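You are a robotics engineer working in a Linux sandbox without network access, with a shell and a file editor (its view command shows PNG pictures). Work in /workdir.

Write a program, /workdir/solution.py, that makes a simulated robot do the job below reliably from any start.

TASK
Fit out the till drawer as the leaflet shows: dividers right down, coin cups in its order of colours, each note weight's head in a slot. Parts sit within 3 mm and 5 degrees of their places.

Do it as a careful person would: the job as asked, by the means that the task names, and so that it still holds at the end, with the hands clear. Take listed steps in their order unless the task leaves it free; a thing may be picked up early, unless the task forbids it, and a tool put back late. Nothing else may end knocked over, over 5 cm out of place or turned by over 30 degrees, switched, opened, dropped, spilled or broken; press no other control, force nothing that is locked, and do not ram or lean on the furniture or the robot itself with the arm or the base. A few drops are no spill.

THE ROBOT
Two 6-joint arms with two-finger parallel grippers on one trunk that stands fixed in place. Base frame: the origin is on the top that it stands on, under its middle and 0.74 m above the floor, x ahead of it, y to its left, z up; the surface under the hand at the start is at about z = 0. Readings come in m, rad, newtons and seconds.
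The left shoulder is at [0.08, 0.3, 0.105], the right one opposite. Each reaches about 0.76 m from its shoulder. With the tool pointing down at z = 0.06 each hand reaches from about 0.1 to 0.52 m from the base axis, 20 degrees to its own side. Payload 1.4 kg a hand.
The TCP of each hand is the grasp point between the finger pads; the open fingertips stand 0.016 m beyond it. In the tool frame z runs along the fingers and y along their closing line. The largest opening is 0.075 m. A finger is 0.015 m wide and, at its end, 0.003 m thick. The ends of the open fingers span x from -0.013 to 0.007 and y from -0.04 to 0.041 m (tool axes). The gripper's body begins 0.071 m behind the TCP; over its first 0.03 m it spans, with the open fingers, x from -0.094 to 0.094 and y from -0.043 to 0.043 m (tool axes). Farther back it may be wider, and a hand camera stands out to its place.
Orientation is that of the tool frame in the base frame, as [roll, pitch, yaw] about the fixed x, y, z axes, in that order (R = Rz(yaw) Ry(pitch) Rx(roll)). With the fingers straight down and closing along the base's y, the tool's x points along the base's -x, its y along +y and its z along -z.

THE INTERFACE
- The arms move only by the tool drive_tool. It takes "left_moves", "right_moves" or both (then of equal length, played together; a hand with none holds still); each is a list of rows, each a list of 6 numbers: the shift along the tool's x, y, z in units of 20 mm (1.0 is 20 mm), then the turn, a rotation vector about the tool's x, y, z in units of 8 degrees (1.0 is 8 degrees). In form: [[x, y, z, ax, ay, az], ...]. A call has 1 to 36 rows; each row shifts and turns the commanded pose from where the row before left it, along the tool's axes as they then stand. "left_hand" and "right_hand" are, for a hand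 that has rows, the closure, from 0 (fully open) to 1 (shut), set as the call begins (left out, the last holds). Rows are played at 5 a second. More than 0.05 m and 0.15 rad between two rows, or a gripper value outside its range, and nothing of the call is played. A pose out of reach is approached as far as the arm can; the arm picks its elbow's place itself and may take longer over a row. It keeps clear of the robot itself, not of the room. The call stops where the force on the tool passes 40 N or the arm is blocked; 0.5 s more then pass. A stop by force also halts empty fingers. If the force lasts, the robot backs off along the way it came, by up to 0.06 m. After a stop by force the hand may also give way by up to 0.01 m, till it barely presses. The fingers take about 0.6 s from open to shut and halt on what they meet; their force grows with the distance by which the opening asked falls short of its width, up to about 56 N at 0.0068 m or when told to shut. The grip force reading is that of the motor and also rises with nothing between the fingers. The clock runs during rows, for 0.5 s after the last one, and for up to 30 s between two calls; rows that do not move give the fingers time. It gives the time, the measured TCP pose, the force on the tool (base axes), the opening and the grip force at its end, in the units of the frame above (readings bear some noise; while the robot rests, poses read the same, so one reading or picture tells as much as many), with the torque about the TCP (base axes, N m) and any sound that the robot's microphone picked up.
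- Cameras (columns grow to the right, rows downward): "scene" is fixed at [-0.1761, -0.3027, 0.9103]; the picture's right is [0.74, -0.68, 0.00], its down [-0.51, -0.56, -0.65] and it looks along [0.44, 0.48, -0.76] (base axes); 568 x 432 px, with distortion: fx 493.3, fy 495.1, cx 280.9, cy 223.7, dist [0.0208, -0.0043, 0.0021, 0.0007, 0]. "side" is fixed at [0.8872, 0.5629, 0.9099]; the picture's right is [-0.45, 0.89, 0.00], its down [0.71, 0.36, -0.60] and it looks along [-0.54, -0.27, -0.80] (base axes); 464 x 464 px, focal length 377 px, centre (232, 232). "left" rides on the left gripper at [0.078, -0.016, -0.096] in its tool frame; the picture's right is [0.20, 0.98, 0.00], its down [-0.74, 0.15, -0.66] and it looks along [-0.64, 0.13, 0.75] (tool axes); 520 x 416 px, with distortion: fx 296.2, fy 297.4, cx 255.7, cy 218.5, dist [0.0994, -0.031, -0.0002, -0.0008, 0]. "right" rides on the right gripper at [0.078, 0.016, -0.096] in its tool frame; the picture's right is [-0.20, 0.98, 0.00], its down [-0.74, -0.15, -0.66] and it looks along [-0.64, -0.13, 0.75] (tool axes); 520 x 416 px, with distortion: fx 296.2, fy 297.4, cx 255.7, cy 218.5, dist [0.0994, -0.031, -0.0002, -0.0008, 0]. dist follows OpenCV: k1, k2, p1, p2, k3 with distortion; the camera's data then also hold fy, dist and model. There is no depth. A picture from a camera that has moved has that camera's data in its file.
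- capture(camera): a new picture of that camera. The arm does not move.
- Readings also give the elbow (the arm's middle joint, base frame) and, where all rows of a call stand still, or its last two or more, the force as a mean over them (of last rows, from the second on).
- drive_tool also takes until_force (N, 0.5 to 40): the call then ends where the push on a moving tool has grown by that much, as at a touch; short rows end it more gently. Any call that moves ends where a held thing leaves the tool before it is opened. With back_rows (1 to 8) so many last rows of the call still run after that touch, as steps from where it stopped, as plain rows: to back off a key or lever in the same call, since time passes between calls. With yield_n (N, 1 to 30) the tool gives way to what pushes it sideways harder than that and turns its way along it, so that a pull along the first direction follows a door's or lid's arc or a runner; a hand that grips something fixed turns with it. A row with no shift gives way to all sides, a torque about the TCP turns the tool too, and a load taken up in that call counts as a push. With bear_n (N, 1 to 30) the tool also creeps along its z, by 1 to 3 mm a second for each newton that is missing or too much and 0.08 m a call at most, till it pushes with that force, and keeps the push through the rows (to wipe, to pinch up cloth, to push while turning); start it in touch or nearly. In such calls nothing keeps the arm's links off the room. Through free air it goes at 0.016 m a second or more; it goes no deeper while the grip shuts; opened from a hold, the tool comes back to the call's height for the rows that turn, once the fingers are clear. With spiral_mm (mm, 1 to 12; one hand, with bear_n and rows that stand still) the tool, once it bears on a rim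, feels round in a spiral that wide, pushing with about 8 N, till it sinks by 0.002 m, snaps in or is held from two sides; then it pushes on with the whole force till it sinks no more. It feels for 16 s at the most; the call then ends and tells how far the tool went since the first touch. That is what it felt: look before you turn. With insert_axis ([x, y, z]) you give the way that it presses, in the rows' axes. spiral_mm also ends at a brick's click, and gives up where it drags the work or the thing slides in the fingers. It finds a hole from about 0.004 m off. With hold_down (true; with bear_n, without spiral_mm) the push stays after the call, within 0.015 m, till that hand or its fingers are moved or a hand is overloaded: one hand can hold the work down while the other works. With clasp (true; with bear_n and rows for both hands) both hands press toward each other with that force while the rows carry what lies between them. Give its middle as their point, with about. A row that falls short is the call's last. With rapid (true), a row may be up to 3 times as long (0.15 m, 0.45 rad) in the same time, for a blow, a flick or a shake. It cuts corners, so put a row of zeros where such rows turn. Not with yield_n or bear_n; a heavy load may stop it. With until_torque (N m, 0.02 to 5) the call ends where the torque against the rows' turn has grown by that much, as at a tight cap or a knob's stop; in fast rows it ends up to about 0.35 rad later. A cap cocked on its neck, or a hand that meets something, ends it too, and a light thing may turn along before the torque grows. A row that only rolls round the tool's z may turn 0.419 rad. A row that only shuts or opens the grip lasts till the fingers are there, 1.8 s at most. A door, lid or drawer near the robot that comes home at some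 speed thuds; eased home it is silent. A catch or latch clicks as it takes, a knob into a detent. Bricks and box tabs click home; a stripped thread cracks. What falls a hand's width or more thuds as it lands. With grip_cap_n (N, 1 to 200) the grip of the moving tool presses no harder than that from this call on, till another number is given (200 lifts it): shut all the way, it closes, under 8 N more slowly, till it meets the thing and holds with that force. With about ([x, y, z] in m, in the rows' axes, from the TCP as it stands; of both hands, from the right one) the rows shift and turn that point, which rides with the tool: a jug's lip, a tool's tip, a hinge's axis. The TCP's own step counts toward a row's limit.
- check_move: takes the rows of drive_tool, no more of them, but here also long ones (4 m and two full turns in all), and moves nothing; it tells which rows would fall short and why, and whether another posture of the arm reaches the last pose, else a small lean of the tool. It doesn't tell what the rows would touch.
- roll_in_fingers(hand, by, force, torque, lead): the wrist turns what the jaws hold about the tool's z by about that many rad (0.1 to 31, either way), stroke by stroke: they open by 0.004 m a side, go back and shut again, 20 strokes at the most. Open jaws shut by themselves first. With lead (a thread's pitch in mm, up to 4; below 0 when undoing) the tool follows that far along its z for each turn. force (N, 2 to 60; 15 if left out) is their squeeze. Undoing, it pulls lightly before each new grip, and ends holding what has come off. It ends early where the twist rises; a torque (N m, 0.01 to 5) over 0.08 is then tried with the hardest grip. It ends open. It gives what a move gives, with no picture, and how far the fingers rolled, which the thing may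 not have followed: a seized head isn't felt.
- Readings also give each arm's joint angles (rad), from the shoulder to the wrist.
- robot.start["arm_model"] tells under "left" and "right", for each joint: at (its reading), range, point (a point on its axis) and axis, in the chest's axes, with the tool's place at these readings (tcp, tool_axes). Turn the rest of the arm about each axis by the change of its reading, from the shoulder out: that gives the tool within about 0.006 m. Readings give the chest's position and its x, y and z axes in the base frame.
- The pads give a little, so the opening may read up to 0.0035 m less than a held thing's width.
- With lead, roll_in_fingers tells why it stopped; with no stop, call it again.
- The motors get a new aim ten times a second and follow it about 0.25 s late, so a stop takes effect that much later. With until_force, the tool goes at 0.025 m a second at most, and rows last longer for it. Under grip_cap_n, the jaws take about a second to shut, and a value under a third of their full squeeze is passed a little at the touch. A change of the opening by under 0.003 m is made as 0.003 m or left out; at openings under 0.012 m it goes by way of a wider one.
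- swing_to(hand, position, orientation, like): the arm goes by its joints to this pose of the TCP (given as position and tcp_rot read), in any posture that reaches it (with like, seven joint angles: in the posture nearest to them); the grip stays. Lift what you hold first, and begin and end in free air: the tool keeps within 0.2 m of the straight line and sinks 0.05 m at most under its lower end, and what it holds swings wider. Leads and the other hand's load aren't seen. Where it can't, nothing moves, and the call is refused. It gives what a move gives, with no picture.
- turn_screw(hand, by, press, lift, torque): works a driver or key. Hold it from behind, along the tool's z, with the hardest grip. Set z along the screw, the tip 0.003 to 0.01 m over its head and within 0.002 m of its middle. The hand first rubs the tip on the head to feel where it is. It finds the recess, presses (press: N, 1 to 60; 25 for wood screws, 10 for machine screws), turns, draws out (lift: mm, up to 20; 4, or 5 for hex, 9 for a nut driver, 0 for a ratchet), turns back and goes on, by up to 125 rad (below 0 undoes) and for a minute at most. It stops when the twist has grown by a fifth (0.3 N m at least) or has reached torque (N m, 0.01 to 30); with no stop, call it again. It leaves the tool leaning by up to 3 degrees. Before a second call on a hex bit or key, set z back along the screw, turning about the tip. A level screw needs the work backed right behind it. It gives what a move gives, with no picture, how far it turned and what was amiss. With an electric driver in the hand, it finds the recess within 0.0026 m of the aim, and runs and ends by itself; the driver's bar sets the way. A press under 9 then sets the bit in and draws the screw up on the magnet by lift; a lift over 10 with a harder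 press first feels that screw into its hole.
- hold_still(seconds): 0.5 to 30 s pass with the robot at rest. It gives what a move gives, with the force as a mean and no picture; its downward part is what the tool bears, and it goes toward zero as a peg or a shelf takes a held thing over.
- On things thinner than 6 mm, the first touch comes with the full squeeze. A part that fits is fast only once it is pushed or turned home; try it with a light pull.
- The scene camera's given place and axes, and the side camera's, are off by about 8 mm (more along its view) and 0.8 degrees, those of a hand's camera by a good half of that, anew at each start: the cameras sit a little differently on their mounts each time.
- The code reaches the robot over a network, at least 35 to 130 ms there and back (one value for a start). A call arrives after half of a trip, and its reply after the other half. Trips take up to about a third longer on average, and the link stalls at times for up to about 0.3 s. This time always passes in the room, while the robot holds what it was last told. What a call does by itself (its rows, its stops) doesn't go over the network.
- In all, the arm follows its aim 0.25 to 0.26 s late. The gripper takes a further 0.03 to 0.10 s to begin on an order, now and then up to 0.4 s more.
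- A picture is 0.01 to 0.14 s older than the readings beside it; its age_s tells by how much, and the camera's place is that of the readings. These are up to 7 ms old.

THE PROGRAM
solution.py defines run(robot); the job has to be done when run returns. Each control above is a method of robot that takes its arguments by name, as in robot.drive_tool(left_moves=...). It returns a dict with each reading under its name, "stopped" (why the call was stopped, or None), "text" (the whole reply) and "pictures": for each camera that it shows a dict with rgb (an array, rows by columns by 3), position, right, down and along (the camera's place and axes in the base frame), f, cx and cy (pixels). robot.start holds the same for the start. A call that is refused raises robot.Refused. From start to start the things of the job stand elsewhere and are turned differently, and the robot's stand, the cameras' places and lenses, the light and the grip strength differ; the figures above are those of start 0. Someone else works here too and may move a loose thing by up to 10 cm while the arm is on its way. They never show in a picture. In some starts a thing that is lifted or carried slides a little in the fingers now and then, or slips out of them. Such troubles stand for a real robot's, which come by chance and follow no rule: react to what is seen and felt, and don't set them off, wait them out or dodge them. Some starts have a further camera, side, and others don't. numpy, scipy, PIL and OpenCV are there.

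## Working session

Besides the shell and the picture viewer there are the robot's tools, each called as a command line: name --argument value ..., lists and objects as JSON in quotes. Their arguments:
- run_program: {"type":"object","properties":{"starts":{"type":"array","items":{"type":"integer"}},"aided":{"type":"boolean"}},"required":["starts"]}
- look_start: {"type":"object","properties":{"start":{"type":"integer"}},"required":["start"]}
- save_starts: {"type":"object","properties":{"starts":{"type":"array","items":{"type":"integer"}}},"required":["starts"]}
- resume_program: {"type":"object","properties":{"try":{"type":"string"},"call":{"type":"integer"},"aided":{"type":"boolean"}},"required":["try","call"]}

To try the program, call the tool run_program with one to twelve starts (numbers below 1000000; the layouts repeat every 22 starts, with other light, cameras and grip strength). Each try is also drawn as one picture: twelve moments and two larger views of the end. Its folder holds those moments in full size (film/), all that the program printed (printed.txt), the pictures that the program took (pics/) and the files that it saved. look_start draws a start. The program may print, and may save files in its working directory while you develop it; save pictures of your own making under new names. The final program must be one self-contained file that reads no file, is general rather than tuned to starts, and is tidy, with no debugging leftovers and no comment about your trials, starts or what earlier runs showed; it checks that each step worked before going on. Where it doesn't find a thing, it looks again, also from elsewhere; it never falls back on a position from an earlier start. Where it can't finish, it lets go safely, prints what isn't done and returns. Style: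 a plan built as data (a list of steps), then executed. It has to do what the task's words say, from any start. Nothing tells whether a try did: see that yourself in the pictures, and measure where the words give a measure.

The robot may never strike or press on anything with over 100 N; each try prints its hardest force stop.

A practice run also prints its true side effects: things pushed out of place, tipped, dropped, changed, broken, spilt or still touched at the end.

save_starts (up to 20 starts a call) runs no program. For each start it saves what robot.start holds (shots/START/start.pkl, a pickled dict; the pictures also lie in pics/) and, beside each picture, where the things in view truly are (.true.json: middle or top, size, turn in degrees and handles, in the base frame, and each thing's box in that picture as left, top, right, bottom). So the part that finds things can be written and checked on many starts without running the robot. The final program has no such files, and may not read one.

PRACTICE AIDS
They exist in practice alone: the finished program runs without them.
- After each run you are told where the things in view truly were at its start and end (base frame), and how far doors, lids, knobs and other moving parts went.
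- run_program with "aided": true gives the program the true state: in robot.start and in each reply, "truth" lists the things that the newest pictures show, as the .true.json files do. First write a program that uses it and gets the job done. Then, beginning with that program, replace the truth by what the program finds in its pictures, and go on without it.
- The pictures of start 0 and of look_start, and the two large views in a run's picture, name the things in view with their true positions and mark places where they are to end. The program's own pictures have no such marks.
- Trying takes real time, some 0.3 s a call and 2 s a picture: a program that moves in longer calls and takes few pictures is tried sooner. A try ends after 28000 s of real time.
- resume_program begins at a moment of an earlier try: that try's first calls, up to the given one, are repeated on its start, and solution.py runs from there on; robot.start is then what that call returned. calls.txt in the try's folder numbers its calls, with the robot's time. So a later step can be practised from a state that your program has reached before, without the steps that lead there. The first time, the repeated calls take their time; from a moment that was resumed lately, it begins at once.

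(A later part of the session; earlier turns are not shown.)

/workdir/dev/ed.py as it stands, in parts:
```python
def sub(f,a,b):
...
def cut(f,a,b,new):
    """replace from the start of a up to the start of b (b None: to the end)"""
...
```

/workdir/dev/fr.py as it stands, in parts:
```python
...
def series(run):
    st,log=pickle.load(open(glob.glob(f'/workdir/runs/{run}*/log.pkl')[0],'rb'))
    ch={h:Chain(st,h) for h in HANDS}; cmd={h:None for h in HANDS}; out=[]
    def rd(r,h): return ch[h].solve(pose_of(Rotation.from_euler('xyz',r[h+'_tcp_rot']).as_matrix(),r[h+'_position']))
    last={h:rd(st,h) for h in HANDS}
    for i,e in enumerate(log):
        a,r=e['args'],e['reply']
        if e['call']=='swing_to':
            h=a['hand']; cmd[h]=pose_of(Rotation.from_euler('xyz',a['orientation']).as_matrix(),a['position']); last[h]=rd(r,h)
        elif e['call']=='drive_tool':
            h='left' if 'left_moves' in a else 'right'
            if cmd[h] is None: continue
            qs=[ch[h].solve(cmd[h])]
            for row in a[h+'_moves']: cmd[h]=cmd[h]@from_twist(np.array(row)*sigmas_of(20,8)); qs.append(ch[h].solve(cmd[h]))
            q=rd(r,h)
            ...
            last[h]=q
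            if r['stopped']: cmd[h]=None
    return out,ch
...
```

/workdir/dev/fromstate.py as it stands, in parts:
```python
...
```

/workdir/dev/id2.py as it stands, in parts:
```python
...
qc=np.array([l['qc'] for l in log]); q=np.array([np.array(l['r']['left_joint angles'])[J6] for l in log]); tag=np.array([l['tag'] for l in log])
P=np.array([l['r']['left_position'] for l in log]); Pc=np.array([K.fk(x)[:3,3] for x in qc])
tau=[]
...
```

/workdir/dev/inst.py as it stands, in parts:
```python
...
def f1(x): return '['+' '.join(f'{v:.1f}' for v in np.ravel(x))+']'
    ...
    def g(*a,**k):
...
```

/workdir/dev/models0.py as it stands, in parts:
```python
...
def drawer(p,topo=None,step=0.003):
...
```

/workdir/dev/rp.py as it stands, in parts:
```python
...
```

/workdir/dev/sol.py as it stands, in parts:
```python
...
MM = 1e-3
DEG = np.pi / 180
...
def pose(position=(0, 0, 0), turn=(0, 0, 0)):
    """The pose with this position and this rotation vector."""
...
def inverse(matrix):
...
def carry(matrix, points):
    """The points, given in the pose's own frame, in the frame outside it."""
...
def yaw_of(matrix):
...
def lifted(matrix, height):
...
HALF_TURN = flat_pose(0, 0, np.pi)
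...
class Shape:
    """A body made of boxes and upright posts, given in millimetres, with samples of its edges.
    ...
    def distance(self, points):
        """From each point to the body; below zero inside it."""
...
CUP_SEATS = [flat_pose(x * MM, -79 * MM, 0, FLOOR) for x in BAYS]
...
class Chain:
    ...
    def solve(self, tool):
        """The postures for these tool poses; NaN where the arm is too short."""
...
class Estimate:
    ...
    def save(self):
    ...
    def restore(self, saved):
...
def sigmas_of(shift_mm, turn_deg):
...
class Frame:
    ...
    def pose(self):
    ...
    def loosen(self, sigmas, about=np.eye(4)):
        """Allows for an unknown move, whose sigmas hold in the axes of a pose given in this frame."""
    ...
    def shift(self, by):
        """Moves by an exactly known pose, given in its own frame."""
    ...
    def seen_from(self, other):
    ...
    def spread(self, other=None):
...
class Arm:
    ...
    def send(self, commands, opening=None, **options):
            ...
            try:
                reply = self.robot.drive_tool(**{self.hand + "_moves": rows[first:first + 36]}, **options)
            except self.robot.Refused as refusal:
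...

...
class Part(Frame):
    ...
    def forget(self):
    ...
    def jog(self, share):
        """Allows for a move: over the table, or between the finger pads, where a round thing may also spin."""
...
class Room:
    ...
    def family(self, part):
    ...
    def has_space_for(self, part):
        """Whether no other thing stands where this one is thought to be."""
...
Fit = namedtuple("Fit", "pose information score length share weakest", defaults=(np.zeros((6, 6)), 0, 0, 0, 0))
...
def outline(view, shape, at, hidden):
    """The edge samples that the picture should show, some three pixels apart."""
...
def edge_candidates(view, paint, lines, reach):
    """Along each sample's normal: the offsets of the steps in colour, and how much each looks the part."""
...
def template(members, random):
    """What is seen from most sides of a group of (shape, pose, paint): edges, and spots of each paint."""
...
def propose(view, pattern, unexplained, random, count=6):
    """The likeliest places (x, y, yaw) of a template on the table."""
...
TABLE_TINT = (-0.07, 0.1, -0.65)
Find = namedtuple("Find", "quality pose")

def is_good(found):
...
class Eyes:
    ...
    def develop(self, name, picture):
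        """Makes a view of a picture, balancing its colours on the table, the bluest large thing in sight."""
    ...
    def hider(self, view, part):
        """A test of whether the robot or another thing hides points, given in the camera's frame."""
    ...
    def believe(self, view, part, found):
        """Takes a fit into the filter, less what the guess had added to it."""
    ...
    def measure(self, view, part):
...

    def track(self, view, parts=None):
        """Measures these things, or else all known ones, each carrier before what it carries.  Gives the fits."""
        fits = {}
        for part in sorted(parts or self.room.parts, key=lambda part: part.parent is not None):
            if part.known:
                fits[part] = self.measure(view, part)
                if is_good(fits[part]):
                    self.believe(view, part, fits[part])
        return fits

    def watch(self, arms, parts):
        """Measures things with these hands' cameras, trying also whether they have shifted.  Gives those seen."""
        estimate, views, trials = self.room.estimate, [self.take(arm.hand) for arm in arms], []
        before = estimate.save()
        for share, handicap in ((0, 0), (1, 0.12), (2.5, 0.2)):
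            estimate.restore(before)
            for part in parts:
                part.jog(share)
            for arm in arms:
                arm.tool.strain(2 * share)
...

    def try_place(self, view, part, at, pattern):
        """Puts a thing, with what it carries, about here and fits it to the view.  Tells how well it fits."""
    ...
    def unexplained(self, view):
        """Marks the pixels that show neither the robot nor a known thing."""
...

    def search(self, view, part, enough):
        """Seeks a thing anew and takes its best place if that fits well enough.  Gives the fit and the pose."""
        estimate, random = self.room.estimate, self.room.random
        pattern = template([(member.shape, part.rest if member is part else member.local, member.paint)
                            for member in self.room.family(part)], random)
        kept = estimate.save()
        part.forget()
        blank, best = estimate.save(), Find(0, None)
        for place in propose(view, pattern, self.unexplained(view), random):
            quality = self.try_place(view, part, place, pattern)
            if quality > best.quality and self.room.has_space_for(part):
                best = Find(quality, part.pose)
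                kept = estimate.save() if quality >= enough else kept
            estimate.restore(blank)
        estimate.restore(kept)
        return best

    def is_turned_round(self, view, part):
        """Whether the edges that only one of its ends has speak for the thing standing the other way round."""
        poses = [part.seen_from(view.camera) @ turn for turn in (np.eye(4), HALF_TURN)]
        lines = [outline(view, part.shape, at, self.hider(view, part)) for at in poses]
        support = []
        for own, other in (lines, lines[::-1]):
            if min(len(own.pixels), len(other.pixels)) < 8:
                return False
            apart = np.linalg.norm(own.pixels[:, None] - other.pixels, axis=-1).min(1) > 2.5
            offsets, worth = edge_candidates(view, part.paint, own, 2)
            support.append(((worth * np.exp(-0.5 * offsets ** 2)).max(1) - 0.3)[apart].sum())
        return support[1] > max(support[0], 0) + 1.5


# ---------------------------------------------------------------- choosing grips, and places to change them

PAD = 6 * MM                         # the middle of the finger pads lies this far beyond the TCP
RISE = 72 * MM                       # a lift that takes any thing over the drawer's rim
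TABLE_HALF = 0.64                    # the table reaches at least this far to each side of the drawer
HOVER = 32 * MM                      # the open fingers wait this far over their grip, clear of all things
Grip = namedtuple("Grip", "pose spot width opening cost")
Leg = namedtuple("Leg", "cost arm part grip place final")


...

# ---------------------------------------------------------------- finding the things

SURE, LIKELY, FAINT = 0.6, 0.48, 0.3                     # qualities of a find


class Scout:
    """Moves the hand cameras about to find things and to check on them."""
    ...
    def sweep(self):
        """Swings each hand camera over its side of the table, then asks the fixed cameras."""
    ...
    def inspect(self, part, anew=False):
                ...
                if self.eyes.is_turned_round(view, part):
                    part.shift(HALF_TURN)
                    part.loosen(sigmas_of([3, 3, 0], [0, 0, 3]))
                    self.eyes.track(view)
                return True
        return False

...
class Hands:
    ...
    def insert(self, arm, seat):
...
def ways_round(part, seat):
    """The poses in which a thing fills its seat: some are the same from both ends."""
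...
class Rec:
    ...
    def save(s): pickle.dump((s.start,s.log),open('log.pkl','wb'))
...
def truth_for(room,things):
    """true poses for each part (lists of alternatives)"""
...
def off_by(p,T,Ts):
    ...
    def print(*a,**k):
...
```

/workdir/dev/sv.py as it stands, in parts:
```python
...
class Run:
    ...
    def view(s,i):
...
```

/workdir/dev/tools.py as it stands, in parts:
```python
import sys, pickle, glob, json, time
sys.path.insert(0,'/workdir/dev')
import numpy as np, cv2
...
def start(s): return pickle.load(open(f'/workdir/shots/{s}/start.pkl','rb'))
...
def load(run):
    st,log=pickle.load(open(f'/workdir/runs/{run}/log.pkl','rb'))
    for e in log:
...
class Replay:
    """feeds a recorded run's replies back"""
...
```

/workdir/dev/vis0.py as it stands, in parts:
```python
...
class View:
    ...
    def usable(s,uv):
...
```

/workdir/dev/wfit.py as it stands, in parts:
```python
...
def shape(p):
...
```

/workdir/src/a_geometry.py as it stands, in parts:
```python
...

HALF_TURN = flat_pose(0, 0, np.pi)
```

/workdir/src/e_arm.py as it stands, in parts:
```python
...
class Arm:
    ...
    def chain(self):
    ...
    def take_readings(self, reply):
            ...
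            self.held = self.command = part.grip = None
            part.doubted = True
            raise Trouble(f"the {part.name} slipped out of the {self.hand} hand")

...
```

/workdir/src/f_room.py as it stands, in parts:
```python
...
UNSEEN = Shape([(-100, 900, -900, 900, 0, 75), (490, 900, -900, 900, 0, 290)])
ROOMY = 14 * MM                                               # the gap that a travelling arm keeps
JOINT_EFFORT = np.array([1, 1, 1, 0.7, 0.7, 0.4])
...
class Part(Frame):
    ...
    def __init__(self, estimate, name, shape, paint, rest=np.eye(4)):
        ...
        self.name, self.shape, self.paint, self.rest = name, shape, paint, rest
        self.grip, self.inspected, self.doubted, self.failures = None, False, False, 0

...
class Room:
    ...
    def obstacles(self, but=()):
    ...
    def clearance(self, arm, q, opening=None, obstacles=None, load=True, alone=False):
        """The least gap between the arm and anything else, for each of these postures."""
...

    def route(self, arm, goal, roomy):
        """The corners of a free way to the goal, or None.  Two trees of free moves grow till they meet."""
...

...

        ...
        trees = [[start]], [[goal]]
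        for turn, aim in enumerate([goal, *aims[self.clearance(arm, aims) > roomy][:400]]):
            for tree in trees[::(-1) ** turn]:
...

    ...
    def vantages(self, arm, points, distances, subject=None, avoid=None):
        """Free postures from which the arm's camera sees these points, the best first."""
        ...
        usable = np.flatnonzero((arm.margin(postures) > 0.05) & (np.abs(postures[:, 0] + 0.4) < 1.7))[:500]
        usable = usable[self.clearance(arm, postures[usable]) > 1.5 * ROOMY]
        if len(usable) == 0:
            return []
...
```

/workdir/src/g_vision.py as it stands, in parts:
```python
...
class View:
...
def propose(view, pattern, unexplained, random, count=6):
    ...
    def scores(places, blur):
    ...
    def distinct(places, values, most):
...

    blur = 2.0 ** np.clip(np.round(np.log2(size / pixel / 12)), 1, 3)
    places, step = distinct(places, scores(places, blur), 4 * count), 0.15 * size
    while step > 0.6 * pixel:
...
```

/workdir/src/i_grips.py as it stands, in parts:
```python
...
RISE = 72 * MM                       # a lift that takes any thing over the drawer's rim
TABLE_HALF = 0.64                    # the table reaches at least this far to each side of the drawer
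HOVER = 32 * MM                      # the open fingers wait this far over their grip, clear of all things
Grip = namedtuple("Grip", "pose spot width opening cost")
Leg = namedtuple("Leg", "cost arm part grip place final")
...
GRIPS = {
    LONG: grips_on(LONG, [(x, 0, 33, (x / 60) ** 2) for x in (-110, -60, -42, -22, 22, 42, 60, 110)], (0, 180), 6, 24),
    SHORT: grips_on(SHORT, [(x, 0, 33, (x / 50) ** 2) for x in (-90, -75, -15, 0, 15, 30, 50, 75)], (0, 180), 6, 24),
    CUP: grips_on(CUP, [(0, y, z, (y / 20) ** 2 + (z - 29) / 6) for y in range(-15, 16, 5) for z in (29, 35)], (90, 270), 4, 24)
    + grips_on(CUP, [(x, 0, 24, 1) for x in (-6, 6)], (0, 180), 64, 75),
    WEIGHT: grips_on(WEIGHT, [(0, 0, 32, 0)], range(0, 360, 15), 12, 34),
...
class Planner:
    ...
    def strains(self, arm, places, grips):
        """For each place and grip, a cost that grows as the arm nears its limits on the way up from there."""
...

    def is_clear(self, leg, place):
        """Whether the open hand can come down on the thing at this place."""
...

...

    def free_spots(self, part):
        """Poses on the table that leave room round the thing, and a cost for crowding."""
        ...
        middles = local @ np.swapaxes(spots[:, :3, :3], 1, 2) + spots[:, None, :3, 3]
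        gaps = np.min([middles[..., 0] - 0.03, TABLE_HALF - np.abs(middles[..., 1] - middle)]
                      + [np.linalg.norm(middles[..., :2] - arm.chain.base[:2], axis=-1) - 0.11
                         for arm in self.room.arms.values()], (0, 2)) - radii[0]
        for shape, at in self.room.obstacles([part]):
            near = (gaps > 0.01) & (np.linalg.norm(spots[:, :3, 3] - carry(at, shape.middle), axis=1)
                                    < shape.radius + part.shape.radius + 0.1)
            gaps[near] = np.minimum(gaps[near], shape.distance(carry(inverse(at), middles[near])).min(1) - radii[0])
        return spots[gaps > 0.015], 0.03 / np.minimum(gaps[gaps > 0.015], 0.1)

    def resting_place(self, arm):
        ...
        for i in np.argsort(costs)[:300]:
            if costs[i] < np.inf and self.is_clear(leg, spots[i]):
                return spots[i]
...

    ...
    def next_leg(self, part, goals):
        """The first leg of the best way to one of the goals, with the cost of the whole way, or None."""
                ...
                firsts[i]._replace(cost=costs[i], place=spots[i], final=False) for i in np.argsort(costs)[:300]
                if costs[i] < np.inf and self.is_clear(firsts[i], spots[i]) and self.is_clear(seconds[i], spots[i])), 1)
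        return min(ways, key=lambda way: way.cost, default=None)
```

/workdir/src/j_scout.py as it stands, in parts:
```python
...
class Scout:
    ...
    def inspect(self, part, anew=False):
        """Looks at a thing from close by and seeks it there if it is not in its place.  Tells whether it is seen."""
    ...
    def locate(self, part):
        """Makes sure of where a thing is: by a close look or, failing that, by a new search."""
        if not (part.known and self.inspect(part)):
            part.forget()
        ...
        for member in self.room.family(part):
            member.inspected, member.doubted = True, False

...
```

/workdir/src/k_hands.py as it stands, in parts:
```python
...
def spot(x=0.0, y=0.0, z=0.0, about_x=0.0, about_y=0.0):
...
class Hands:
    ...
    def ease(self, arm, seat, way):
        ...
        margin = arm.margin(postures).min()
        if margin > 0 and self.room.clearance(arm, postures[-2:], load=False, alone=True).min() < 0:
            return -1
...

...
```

```bash
cd /workdir && for d in runs/02[345]_*; do echo "== $d: $(cat $d/printed.txt | cut -c1-110 | uniq -c | tr '\n' '|' | cut -c1-400)"; done
```

```text
== runs/023_start0:       1 the note weights: the note weight cannot be fitted with this grip; trying again|      1 The drawer is fitted out.|
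== runs/023_start10:       1 the coin cups: the white cup is not where it was; trying again|      1 the note weights: the note weight cannot be fitted with this grip; trying again|     22 the note weights: the note weight is not where it was; trying again|      1 Not done: the note weights (too many tries failed).|
== runs/024_start1:       1 Not done: all of it (no free way for the left arm).|
== runs/024_start2:       1 the short dividers: the short divider slipped out of the left hand; trying again|      1 the short dividers: the short divider is not where it was; trying again|     19 the short dividers: no free way for the left arm; trying again|      1 Not done: the short dividers, the coin cups, the note weights (too many tries failed).|
== runs/024_start3:       1 The drawer is fitted out.|
== runs/024_start4:       1 The drawer is fitted out.|
== runs/024_start5:       2 the short dividers: the short divider did not go in; trying again|     21 the short dividers: no hand can make the next move; trying again|      1 Not done: the short dividers, the coin cups, the note weights (too many tries failed).|
== runs/024_start6:       2 the short dividers: the short divider did not go in; trying again|      1 the short dividers: the fingers did not get the short divider; trying again|      2 the short dividers: the short divider is not where it was; trying again|      1 the short dividers: the short divider cannot be fitted with this grip; trying again|      1 the short dividers: the left arm was stopped on its way; tryin
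== runs/025_start1:       1 the coin cups: the white cup slipped out of the left hand; trying again|      7 the coin cups: no hand can make the next move; trying again|      1 Not done: the coin cups, the note weights (too many tries failed).|
== runs/025_start11: 
== runs/025_start12:       1 The drawer is fitted out.|
== runs/025_start13:       1 the short dividers: the short divider did not go in; trying again|      3 the short dividers: the short divider cannot be fitted with this grip; trying again|      1 the short dividers: the short divider did not go in; trying again|      3 the short dividers: the short divider is not where it was; trying again|      1 Not done: the short dividers, the coin cups, the note weights (too many 
== runs/025_start14:       1 The drawer is fitted out.|
== runs/025_start15:       3 the long divider: the long divider did not go in; trying again|      2 the short dividers: the short divider is not where it was; trying again|      6 the short dividers: the fingers did not get the short divider; trying again|      1 Not done: the short dividers, the coin cups, the note weights (too many tries failed).|
== runs/025_start16:       1 The drawer is fitted out.|
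== runs/025_start5:       1 The drawer is fitted out.|
== runs/025_start6:       1 The drawer is fitted out.|
== runs/025_start7:       1 The drawer is fitted out.|
== runs/025_start8:       2 the long divider: the long divider is not where it was; trying again|      1 Not done: the long divider, the short dividers, the coin cups, the note weights (the long divider was not foun|
== runs/025_start9:       1 The drawer is fitted out.|
```

```bash
cd /workdir && grep -n -B8 -A12 "slipped" runs/024_start2/dbg.txt | cut -c1-170; grep -n -B3 -A8 "slipped" runs/025_start1/dbg.txt | cut -c1-170; cat > /tmp/t.py <<'EOF'
import sys; sys.path.insert(0,'/workdir/dev')
from tools import *
for run in ['024_start2','025_start1']:
    st,log=pickle.load(open(f'/workdir/runs/{run}/log.pkl','rb'))
    for i,e in enumerate(log):
        r=e['reply']
        if r.get('stopped') and 'left' in r['stopped'].lower() or 'thud' in r.get('text',''):
            print(run,i,e['call'],len(e['args'].get('left_moves',[])),r['stopped'],r['text'][:300].replace('\n',' '))
            p=[x['reply'] for x in log[:i] if x['call']=='drive_tool'][-1]; print(p['time'],p['left_position'],r['time'],r['left_position'])
EOF
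python /tmp/t.py
```

```text
31-#155 hov [0.6 0.2 -0.9][0.6 0.5 -0.6] r-9 h1,-1,-0,0 F1 T56/57 E0,1,0,-1 d81 s72 d78 s70
32-#160 go4 [-1.1 0.1 37.4][-1.1 0.5 38.5] r-0 h1,-1,-1,0 F-3 T38/39 E-1,0,-1,-1 d82 s63 d76 s65
33-#163 go1 [-1.8 0.5 21.4][-1.8 0.0 22.1] r0 h1,-1,-1,0 F1 T23/23 E-1,1,-2,-1 d78 s60 d75 s65 | d78 s64 d75 s66
34-#167 go4 [-0.8 0.3 17.0][-0.8 1.1 14.5] r1 h1,-1,-1,0 F-3 T15/18 E-1,0,-1,-1 d79 s63 d76 s61
35-#170 go1 [-0.3 -0.2 -0.4][-0.3 1.3 -1.1] r0 h1,-1,-1,0 F7 T0/0 E-1,1,-1,0 d79 s71 d74 s60
36-#175 LEFT [-0.7 0.2 -0.4][0.2 0.1 -0.2] T0/0 E1,1,-1,0 d86 s79 d79 s63
37-#175 PICK short divider left cost 4.4 final True spot [-75.0 0.0 33.0] lean -32 t=457
38-   at grip [-0.3 -1.8 -0.0][0.2 -0.1 -0.2] s69 opening 4.9
39:#185 >> the short dividers: the short divider slipped out of the left hand; trying again
40-#185 locate short divider -> #188 [331.7 137.6 65.3][-0.3 -0.7 -11.7]
41-#188 PICK short divider left cost 4.5 final True spot [-75.0 0.0 33.0] lean -32 t=478
42-#193 >> the short dividers: the short divider is not where it was; trying again
43-#193 locate short divider -> #195 [323.6 133.7 0.0][-0.0 -0.0 168.0]
44-#195 PICK short divider left cost 4.8 final True spot [-75.0 0.0 33.0] lean -32 t=490
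45-   at grip [-0.1 -0.5 -0.4][0.2 -0.2 0.1] s75 opening 4.9
46-#208 [313.0 -143.6 87.6][-0.1 0.7 -2.6] d74 s58 d82 s74 | d74 s59 d82 s74
47-#211 hov [-3.2 -0.8 2.7][-3.2 -0.4 3.8] r-9 h1,-1,-1,-0 F0 T60/60 E0,0,-1,1 d72 s56 d82 s79 | d73 s60 d82 s76
48-#214 hov [1.6 0.6 1.9][1.6 0.2 2.0] r-9 h1,-1,-1,-0 F1 T58/60 E0,1,0,-1 d75 s57 d82 s79 | d75 s62 d82 s79
49-#217 hov [0.1 1.8 -4.8][0.1 0.5 -4.2] r-8 h1,-1,-1,-0 F0 T52/53 E0,0,0,0 d73 s52 d83 s79 | d73 s57 d83 s79
50-#220 hov [0.3 -0.7 3.8][0.3 -0.7 3.6] r-9 h1,-1,-1,-0 F1 T59/62 E0,0,1,-1 d74 s54 d82 s79 | d74 s61 d82 s78
51-#223 hov [-0.9 -0.1 -3.9][-0.9 -0.4 -3.1] r-9 h0,-1,-1,-0 F1 T53/54 E0,0,0,0 d73 s51 d83 s80 | d73 s58 d83 s79
52-#336 locate white cup -> #341 [364.9 61.3 0.1][-0.0 -0.0 -95.3]
53-#341 PICK white cup left cost 0.9 final True spot [0.0 0.0 29.0] lean -8 t=1529
54-   at grip [-0.0 -0.5 -0.2][-0.1 0.2 0.0] w69 opening 3.1
55:#351 >> the coin cups: the white cup slipped out of the left hand; trying again
56-#351 locate white cup -> #354 [388.3 49.1 0.4][-0.1 -0.0 58.9]
57-#354 PICK white cup left cost 1.7 final True spot [0.0 5.0 29.0] lean -24 t=1563
58-   at grip [1.1 -0.7 -0.2][-0.0 0.5 0.3] w62 opening 3.2
59-#368 [226.8 187.8 83.3][0.4 -0.1 91.8] d59 w62 d82 w52 | d60 w63 d84 w52
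60-#372 hov [-0.1 0.0 -1.0][0.2 -0.4 -1.1] r4 h-0,-1,1,0 F1 T54/61 E-1,0,0,1 d58 w61 d85 w59 | d59 w61 d85 w61
61-#376 go4 [1.2 0.2 32.3][0.9 0.6 33.3] r1 h-0,-1,0,0 F0 T32/33 E0,0,0,0 d60 w69 d81 w74 | d61 w70 d81 w48
62-#379 go1 [0.8 0.9 -0.1][0.6 1.2 0.5] r0 h-0,-1,0,0 F1 T0/0 E0,0,0,1 d55 w81 d84 w50 | d55 w84 d84 w72
63-#384 LEFT [0.9 -0.3 -0.6][-0.0 -0.0 0.2] T0/0 E-1,1,-1,-1 d66 w83 d82 w82
024_start2 184 drive_tool 19 stopped in row 15 (left hand): the held thing left the tool; the commanded pose is now the measured one time: 427.2 left_position: [0.2577, 0.1448, 0.1092] left_tcp_rot: [-3.054, 0.604, 3.019] left_ft_force: [1.1, 0.8, -3.1] left_ft_torque: [-0.06, 0.0, -0.02] left_opening: 0.0 left_gripper_force: 37.0 left_joint angles: [0.756, -0.456, 0.0, 2.3, 0.742, 1.84, 0.531] left_elbow: [-0.0101, 0.3659, 0.342
423.7 [0.2556, 0.145, 0.0468] 427.2 [0.2577, 0.1448, 0.1092]
025_start1 350 drive_tool 17 stopped in row 15 (left hand): the held thing left the tool; the commanded pose is now the measured one time: 808.9 left_position: [0.3567, 0.045, 0.1111] left_tcp_rot: [-3.089, 0.192, 3.038] left_ft_force: [-1.4, 1.5, -1.6] left_ft_torque: [0.0, 0.0, -0.04] left_opening: 0.0 left_gripper_force: 39.2 left_joint angles: [0.675, 0.431, 0.0, 1.34, 1.182, 1.63, 0.562] left_elbow: [0.162, 0.219, 0.3452] ri
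804.8 [0.3555, 0.0436, 0.0428] 808.9 [0.3567, 0.045, 0.1111]
```

```bash
cd /workdir && cp -r src dev/src_025 && cat > /tmp/e.py <<'EOF'
import sys; sys.path.insert(0,'/workdir/dev')
from ed import *
cut('src/h_eyes.py','    def track(self, view, parts=None):','    def watch(','''    def track(self, view, parts=None):
        """Measures these things, or else all known ones, each carrier before what it carries.  Gives the fits.

        Where it is only vaguely known how a thing stands to the camera, a like one could be taken for it.
        So, unless it was asked for, it then has to be in plain view and may not be one of a carrier's row.
        """
        fits = {}
        for part in sorted(parts or self.room.parts, key=lambda part: part.parent is not None):
            if part.known:
                found = self.measure(view, part)
                vague = parts is None and np.trace(part.spread(view.camera)[:2, :2]) > VAGUE ** 2
                if vague and (part.parent is not None or found.score < 0.6 or found.share < 0.45):
                    found = Fit(found.pose)
                if is_good(found):
                    self.believe(view, part, found)
                fits[part] = found
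        return fits

''')
sub('src/h_eyes.py','Find = namedtuple("Find", "quality pose")','VAGUE = 14 * MM\nFind = namedtuple("Find", "quality place pose")')
cut('src/h_eyes.py','    def search(self',None,'''    def search(self, view, part, enough):
        """Seeks a thing anew and takes its best place if that fits well enough.  Gives what was found.

        The best place is also tried the other way round; in doubt, the thing points as it did before.
        """
        estimate, random = self.room.estimate, self.room.random
        pattern = template([(member.shape, part.rest if member is part else member.local, member.paint)
                            for member in self.room.family(part)], random)
        kept, former = estimate.save(), yaw_of(part.pose) if part.known else None
        part.forget()
        blank, best = estimate.save(), Find(0, None, None)
        for place in [*propose(view, pattern, self.unexplained(view), random), None]:
            if place is None and best.quality < FAINT:
                break
            place = best.place + (0, 0, np.pi) if place is None else place
            quality = self.try_place(view, part, place, pattern)
            if former is not None and np.cos(place[2] - former) < 0:
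                quality *= 0.9
            if quality > best.quality and self.room.has_space_for(part):
                best = Find(quality, place, part.pose)
                kept = estimate.save() if quality >= enough else kept
            estimate.restore(blank)
        estimate.restore(kept)
        return best

    def is_turned_round(self, view, part):
        """Whether the edges that differ between its two ends, with what it carries, speak for the other way round."""
        sides = []
        for _ in range(2):
            sides.append([(member.paint, outline(view, member.shape, member.seen_from(view.camera), self.hider(view, member)))
                          for member in self.room.family(part)])
            part.shift(HALF_TURN)
        support = [0, 0]
        for side, (own, other) in enumerate((sides, sides[::-1])):
            others = np.vstack([lines.pixels for _, lines in other])
            for paint, lines in own:
                if min(len(lines.pixels), len(others)) >= 8:
                    apart = np.linalg.norm(lines.pixels[:, None] - others, axis=-1).min(1) > 2.5
                    offsets, worth = edge_candidates(view, paint, lines, 2)
                    support[side] += ((worth * np.exp(-0.5 * offsets ** 2)).max(1) - 0.3)[apart].sum()
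        return support[1] > max(support[0], 0) + 1.5
''')
sub('src/j_scout.py','''SURE, LIKELY, FAINT = 0.6, 0.48, 0.3                     # qualities of a find


''','')
sub('src/j_scout.py','''# ---------------------------------------------------------------- finding the things

''','''# ---------------------------------------------------------------- finding the things

''')
sub('src/h_eyes.py','VAGUE = 14 * MM\n','VAGUE = 14 * MM\nSURE, LIKELY, FAINT = 0.6, 0.48, 0.3                     # qualities of a find\n')
sub('src/j_scout.py','''                    part.shift(HALF_TURN)
                    part.loosen(sigmas_of([3, 3, 0], [0, 0, 3]))
''','''                    part.shift(HALF_TURN)
                    for member in self.room.family(part):
                        member.jog(1)
''')
EOF
python /tmp/e.py; ./build.sh dev/rec.py dev/inst.py; cat > dev/sur2.py <<'EOF'
"""sur2.py RUN...: replays the sweep with the current build; lists relative errors and flip supports"""
import sys; sys.path.insert(0,'/workdir/dev')
from rp import *
import sol
os.chdir('/tmp'); sol.Rec.save=lambda s:None
for run in sys.argv[1:]:
    R=Replay(run,52); seen={}
    for r in [R.start]+[e['reply'] for e in R.log[:70]]:
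        for x in r.get('truth') or []: seen.setdefault((x['name'],*np.round(x['centre'],2)),x)
    things=list(seen.values()); F=sol._Fitter(R); room=F.room; notes=[]
    tr=F.eyes.track
    def track(v,*a):
        d={p:np.sqrt(np.trace(p.spread(v.camera)[:2,:2]))*1e3 for p in room.parts if p.known}; r=tr(v,*a)
        if os.environ.get('V'): print(R.i-1,' '.join(f"{p.name[:4]} d{d[p]:.0f} s{f.score*100:.0f}/{f.share*100:.0f}" for p,f in r.items() if f.length))
        return r
    F.eyes.track=track
    try: F.scout.sweep()
    except End: pass
    T=sol.truth_for(room,things); out=[]
    ref=room.drawer if room.drawer.known else None
    C=T[ref][0]@sol.inverse(ref.pose) if ref and T[ref] else np.eye(4)
    for p in room.parts:
        if p.known and T[p]:
            d=sol.off_by(p,C@p.pose,T[p]); out.append(f"{p.name[:2]}{np.hypot(d[0],d[1]):.0f}/{abs(d[5]):.0f}")
        else: out.append(p.name[:2]+'-')
    print(run,*out,flush=True)
EOF
export OMP_NUM_THREADS=1 OPENBLAS_NUM_THREADS=1; (V=1 python dev/sur2.py 025_start15 | cut -c1-220; python dev/sur2.py 025_start{13,8,1,5,6}) > /tmp/a.txt 2>&1 & python dev/sur2.py 025_start{7,9,12,14,16} 024_start{2,3} > /tmp/b.txt 2>&1; wait; cat /tmp/a.txt /tmp/b.txt
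```

```text
6 
9 
12 rack d5 s85/69 long d5 s80/86 shor d5 s64/100 shor d5 s73/100 shor d5 s89/76
15 rack d4 s85/38 long d4 s77/79 shor d4 s85/57 shor d4 s62/10
18 rack d3 s93/18 long d3 s67/6
21 
24 
29 
32 draw d5 s82/62
35 draw d4 s76/44 yell d4 s71/40
38 draw d3 s77/23 yell d3 s70/27 note d4 s62/36 note d4 s66/100
41 draw d3 s74/17 yell d3 s69/67 note d3 s71/25 note d3 s61/100
44 draw d3 s71/1 red  d3 s76/97 yell d3 s67/100 whit d3 s80/100
47 red  d3 s81/24 yell d3 s71/100 whit d3 s68/42
50 draw d31 s76/100 rack d32 s89/50 red  d31 s64/100 yell d32 s68/100 blue d33 s66/100 whit d32 s69/100 note d30 s57/100 note d30 s58/100 note d30 s63/100 note d31 s51/100 long d33 s55/88 shor d32 s51/81 shor d32 s57/80 
51 draw d45 s67/50 rack d48 s88/15 red  d42 s65/100 yell d42 s62/100 blue d41 s50/100 whit d43 s64/100 note d45 s74/100 note d44 s71/100 note d44 s76/100 note d43 s64/100 long d49 s55/63 shor d48 s66/47 shor d48 s56/41 s
025_start15 dr0/0 ra3/1 le- lo3/1 sh3/1 sh2/1 sh2/1 re2/1 ye2/1 bl3/1 wh1/0 no3/1 no1/0 no3/1 no2/1
025_start13 dr0/0 ra2/0 le2/1 lo2/0 sh3/0 sh2/0 sh2/0 re3/0 ye3/1 bl4/1 wh3/0 no3/1 no2/0 no3/0 no3/0
025_start8 dr0/0 ra2/0 le4/0 lo3/0 sh2/0 sh2/0 sh2/0 re4/0 ye3/0 bl4/0 wh2/0 no3/1 no2/0 no2/0 no4/1
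025_start1 dr0/0 ra1/0 le- lo1/0 sh1/0 sh2/0 sh1/0 re1/0 ye1/0 bl1/0 wh1/0 no2/0 no2/0 no2/0 no-
025_start5 dr0/0 ra0/0 le3/0 lo1/0 sh1/0 sh0/0 sh0/0 re2/0 ye2/1 bl2/1 wh1/0 no1/0 no2/1 no- no-
025_start6 dr0/0 ra3/1 le1/1 lo3/1 sh3/1 sh2/1 sh2/1 re3/1 ye1/0 bl3/0 wh2/0 no2/0 no2/0 no2/0 no3/0
025_start7 dr0/0 ra1/0 le- lo1/0 sh1/0 sh1/0 sh1/0 re2/1 ye3/0 bl2/0 wh1/0 no2/0 no2/0 no2/0 no2/0
025_start9 dr0/0 ra4/0 le5/0 lo4/0 sh4/0 sh3/0 sh3/0 re2/0 ye1/1 bl2/0 wh1/0 no2/0 no2/1 no2/1 no1/0
025_start12 dr0/0 ra- le3/1 lo- sh- sh- sh- re3/0 ye2/0 bl3/0 wh2/1 no2/1 no2/0 no2/0 no9/0
025_start14 dr0/0 ra0/1 le2/0 lo1/1 sh0/1 sh1/1 sh1/1 re1/0 ye2/1 bl1/0 wh0/0 no1/1 no1/1 no1/0 no1/0
025_start16 dr0/0 ra3/1 le3/0 lo4/1 sh3/1 sh3/1 sh2/1 re4/0 ye3/0 bl5/1 wh2/0 no3/0 no4/0 no4/0 no3/1
diverged at 5 swing_to drive_tool
024_start2 dr- ra- le- lo- sh- sh- sh- re- ye- bl- wh- no- no- no- no-
diverged at 5 swing_to drive_tool
024_start3 dr- ra- le- lo- sh- sh- sh- re- ye- bl- wh- no- no- no- no-
```

```bash
cd /workdir && cat > /tmp/e.py <<'EOF'
import sys; sys.path.insert(0,'/workdir/dev')
from ed import *
cut('src/i_grips.py','    def is_clear(','    def free_spots(','''    def gap(self, leg, place):
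        """The room that the open hand has in coming down on the thing at this place."""
        tools = np.array([lifted(place @ leg.grip.pose, height) for height in (0, 0.02, 0.045, RISE)])
        return self.room.clearance(leg.arm, leg.arm.chain.solve(tools), leg.grip.opening,
                                   self.room.obstacles([leg.part]), load=False, alone=True).min()

    def options(self, part, places):
        """The legs that end at one of these places, with any arm and grip that can be used there.

        Each failure with the thing adds chance to the costs, so that the next try goes another way.
        """
        legs, grips = [], GRIPS[part.shape]
        for arm in self.room.arms.values():
            costs = self.strains(arm, places, grips) + [grip.cost for grip in grips]
            costs += self.room.random.uniform(0, min(part.failures, 4), costs.shape)
            legs += [Leg(costs[i, k], arm, part, grips[k], places[i], True) for i, k in np.argwhere(costs < np.inf)]
        gaps = [self.gap(leg, leg.place) for leg in legs]
        return [leg._replace(cost=leg.cost + 3 * max(CLEAR - gap, 0) / MM) for leg, gap in zip(legs, gaps) if gap > TIGHT]

''')
sub('src/i_grips.py','costs[i] < np.inf and self.is_clear(leg, spots[i]):','costs[i] < np.inf and self.gap(leg, spots[i]) > CLEAR:')
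sub('src/i_grips.py','if costs[i] < np.inf and self.is_clear(firsts[i], spots[i]) and self.is_clear(seconds[i], spots[i])), 1)','if costs[i] < np.inf and all(self.gap(legs[i], spots[i]) > CLEAR for legs in (firsts, seconds))), 1)')
sub('src/i_grips.py','Grip = namedtuple','CLEAR, TIGHT = 3 * MM, -1 * MM       # the gap wanted round the balls that enclose a hand, and the least one\nGrip = namedtuple')
sub('src/k_hands.py','load=False, alone=True).min() < 0:','load=False, alone=True).min() < 3 * TIGHT:')
sub('src/f_room.py','''        usable = usable[self.clearance(arm, postures[usable]) > 1.5 * ROOMY]
''','''        usable = usable[self.clearance(arm, postures[usable], obstacles=self.obstacles() + [(LOW, np.eye(4))]) > 1.5 * ROOMY]
''')
sub('src/f_room.py','ROOMY = 14 * MM ','LOW = Shape([(-100, 900, -900, 900, 0, 30)])                  # where a thing may have been put meanwhile\nROOMY = 14 * MM ')
sub('src/e_arm.py','''            part.doubted = True
''','''            part.doubted = part.fallen = True
''')
sub('src/f_room.py','self.grip, self.inspected, self.doubted, self.failures = None, False, False, 0','self.grip, self.failures = None, 0\n        self.inspected = self.doubted = self.fallen = False')
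sub('src/j_scout.py','if not (part.known and self.inspect(part)):','if not (part.known and self.inspect(part, anew=part.fallen)):')
sub('src/j_scout.py','member.inspected, member.doubted = True, False','member.inspected, member.doubted, member.fallen = True, False, False')
EOF
python /tmp/e.py; ./build.sh dev/rec.py dev/inst.py; export OMP_NUM_THREADS=1 OPENBLAS_NUM_THREADS=1; cat > /tmp/t.py <<'EOF'
import sys; sys.path.insert(0,'/workdir/dev')
from fromstate import *
import tracemalloc
F=restore('025_start1_503'); room=F.room; P=F.planner; part=room.cups['yellow']
goals=[room.drawer.pose@g for g in ways_round(part,CUP_SEATS[1])]
def desc(g): return f"{f1(g.spot[:3,3]*1e3)} yaw {yaw_of(g.spot)/DEG:.0f} lean {np.arcsin((inverse(g.spot)@g.pose)[2,0])/DEG:.0f} w{g.width*1e3:.0f}"
tracemalloc.start(); t=time.time()
leg=P.next_leg(part,goals); print(leg.cost,leg.arm.hand,leg.final,desc(leg.grip),time.time()-t, tracemalloc.get_traced_memory()[1]/1e6)
tracemalloc.reset_peak(); P.free_spots(room.dividers[0]); print('spots',tracemalloc.get_traced_memory()[1]/1e6)
tracemalloc.reset_peak(); v=room.vantages(room.arms['left'],carry(part.pose,part.shape.corners),(0.2,0.5),part); print('vant',len(v),tracemalloc.get_traced_memory()[1]/1e6)
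tracemalloc.reset_peak(); v=room.route(room.arms['left'],v[0],ROOMY); print('route',tracemalloc.get_traced_memory()[1]/1e6)
st=pickle.load(open('/workdir/dev/state_025_start1_503.pkl','rb'))['start']
tracemalloc.reset_peak(); view=F.eyes.develop('scene',st['pictures']['scene']); F.eyes.search(view,room.rack,0.6); print('search',tracemalloc.get_traced_memory()[1]/1e6)
import resource; print('maxrss MB',resource.getrusage(0).ru_maxrss/1024)
EOF
python /tmp/t.py; free -m
```

```text
5.2481757160555755 left True [0.0 0.0 35.0] yaw -90 lean 8 w4 1.0942933559417725 0.751704
spots 164.226368
vant 40 65.690979
route 130.41336
search 88.509406
maxrss MB 265.89453125
               total        used        free      shared  buff/cache   available
Mem:            3984         363        3363          13         491        3621
Swap:              0           0           0
```

```bash
cd /workdir && cat > /tmp/e.py <<'EOF'
import sys; sys.path.insert(0,'/workdir/dev')
from ed import *
sub('src/a_geometry.py','HALF_TURN = flat','''def in_batches(function, items, size):
    """The function's values for an array of items, worked out a few at a time to save memory."""
    return np.concatenate([function(items[first:first + size]) for first in range(0, max(len(items), 1), size)])


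HALF_TURN = flat''')
sub('src/f_room.py','''aims[self.clearance(arm, aims) > roomy][:400]''','''aims[self.clearances(arm, aims) > roomy][:400]''')
sub('src/f_room.py','''usable[self.clearance(arm, postures[usable], obstacles=self.obstacles() + [(LOW, np.eye(4))]) > 1.5 * ROOMY]''','''usable[self.clearances(arm, postures[usable]) > 1.5 * ROOMY]''')
sub('src/f_room.py','''    def route(self''','''    def clearances(self, arm, postures):
        """The gaps in many postures to look or to turn in, which should also be well over the table."""
        obstacles = self.obstacles() + [(LOW, np.eye(4))]
        return in_batches(lambda some: self.clearance(arm, some, obstacles=obstacles), postures, 100)

    def route(self''')
sub('src/g_vision.py','''distinct(places, scores(places, blur), 4 * count)''','''distinct(places, in_batches(lambda some: scores(some, blur), places, 800), 4 * count)''')
sub('src/i_grips.py','''            gaps[near] = np.minimum(gaps[near], shape.distance(carry(inverse(at), middles[near])).min(1) - radii[0])
''','''            apart = in_batches(lambda some: shape.distance(some).min(1), carry(inverse(at), middles[near]), 500)
            gaps[near] = np.minimum(gaps[near], apart - radii[0])
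''')
sub('src/i_grips.py','''        gaps = np.min([middles[..., 0] - 0.03, TABLE_HALF - np.abs(middles[..., 1] - middle)]
                      + [np.linalg.norm(middles[..., :2] - arm.chain.base[:2], axis=-1) - 0.11
                         for arm in self.room.arms.values()], (0, 2)) - radii[0]
''','''        gaps = np.minimum(middles[..., 0] - 0.03, TABLE_HALF - np.abs(middles[..., 1] - middle)).min(1) - radii[0]
        for arm in self.room.arms.values():
            apart = np.linalg.norm(middles[..., :2] - arm.chain.base[:2], axis=-1).min(1)
            gaps = np.minimum(gaps, apart - 0.11 - radii[0])
''')
EOF
python /tmp/e.py; ./build.sh dev/rec.py dev/inst.py; export OMP_NUM_THREADS=1 OPENBLAS_NUM_THREADS=1; python /tmp/t.py; (python dev/sim.py 0 20 > /tmp/a.txt 2>&1 &  python dev/sim.py 10 18 > /tmp/b.txt 2>&1; wait); cat /tmp/a.txt /tmp/b.txt
```

```text
5.2481757160555755 left True [0.0 0.0 35.0] yaw -90 lean 8 w4 1.109226942062378 0.751704
spots 36.696655
vant 40 17.610369
route 12.859806
search 38.645429
maxrss MB 138.3046875
    ~~~~~~~~~^^^^^^^^^^^^^^^^
  File "/workdir/dev/sol.py", line 1566, in scan
    found = self.eyes.search(view, part, enough)
  File "/workdir/dev/sim.py", line 84, in search
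    s.room.estimate.restore(kept); return Find(0,None)
                                          ~~~~^^^^^^^^
TypeError: Find.__new__() missing 1 required positional argument: 'pose'

0 picks 0 hits 0 calls 7 sim 18s real 1s routes 3 failed 0 bent 0 time 0 max 0.1 detour [0. 0. 0.]
    ~~~~~~~~~^^^^^^^^^^^^^^^^
  File "/workdir/dev/sol.py", line 1566, in scan
    found = self.eyes.search(view, part, enough)
  File "/workdir/dev/sim.py", line 84, in search
    s.room.estimate.restore(kept); return Find(0,None)
                                          ~~~~^^^^^^^^
TypeError: Find.__new__() missing 1 required positional argument: 'pose'

20 picks 0 hits 0 calls 7 sim 18s real 1s routes 3 failed 0 bent 0 time 0 max 0.1 detour [0. 0. 0.]
    ~~~~~~~~~^^^^^^^^^^^^^^^^
  File "/workdir/dev/sol.py", line 1566, in scan
    found = self.eyes.search(view, part, enough)
  File "/workdir/dev/sim.py", line 84, in search
    s.room.estimate.restore(kept); return Find(0,None)
                                          ~~~~^^^^^^^^
TypeError: Find.__new__() missing 1 required positional argument: 'pose'

10 picks 0 hits 0 calls 7 sim 18s real 1s routes 3 failed 0 bent 0 time 0 max 0.1 detour [0. 0. 0.]
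    ~~~~~~~~~^^^^^^^^^^^^^^^^
  File "/workdir/dev/sol.py", line 1566, in scan
    found = self.eyes.search(view, part, enough)
  File "/workdir/dev/sim.py", line 83, in search
    if f.share>.6 and f.length>100: s.believe(view,part,f); return Find(.8,part.pose)
                                                                   ~~~~^^^^^^^^^^^^^^
TypeError: Find.__new__() missing 1 required positional argument: 'pose'

18 picks 0 hits 0 calls 7 sim 17s real 1s routes 3 failed 0 bent 0 time 0 max 0.1 detour [0. 0. 0.]
```

```bash
cd /workdir && sed -i 's/Find(.8,part.pose)/Find(.8,None,part.pose)/; s/Find(0,None)/Find(0,None,None)/' dev/sim.py; export OMP_NUM_THREADS=1 OPENBLAS_NUM_THREADS=1; (python dev/sim.py 0 20 > /tmp/a.txt 2>&1 &  python dev/sim.py 10 18 > /tmp/b.txt 2>&1; wait); cat /tmp/a.txt /tmp/b.txt
```

```text
The drawer is fitted out.
0 picks 15 hits 0 calls 602 sim 1026s real 149s routes 91 failed 0 bent 5 time 11 max 0.4 detour [0.004 0.008 0.086 0.124 0.201]
The drawer is fitted out.
20 picks 17 hits 0 calls 666 sim 1188s real 144s routes 98 failed 0 bent 17 time 11 max 0.3 detour [0.027 0.065 0.098 0.182 0.241]
The drawer is fitted out.
10 picks 14 hits 0 calls 578 sim 1039s real 125s routes 87 failed 0 bent 13 time 10 max 0.2 detour [0.013 0.062 0.078 0.145 0.244]
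The drawer is fitted out.
18 picks 15 hits 0 calls 594 sim 1009s real 121s routes 87 failed 0 bent 16 time 10 max 0.3 detour [0.028 0.037 0.051 0.177 0.213]
```

```bash
cd /workdir && (nohup bash -c 'for i in $(seq 1 400); do echo "$(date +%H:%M) $(free -m | awk "NR==2{print \$3,\$7}") $(ps -eo rss,comm --sort=-rss | head -4 | tail -n 3 | tr -s " \n" " ")"; sleep 20; done' > /tmp/mem.txt 2>&1 &) ; echo started
```

```text
started
```

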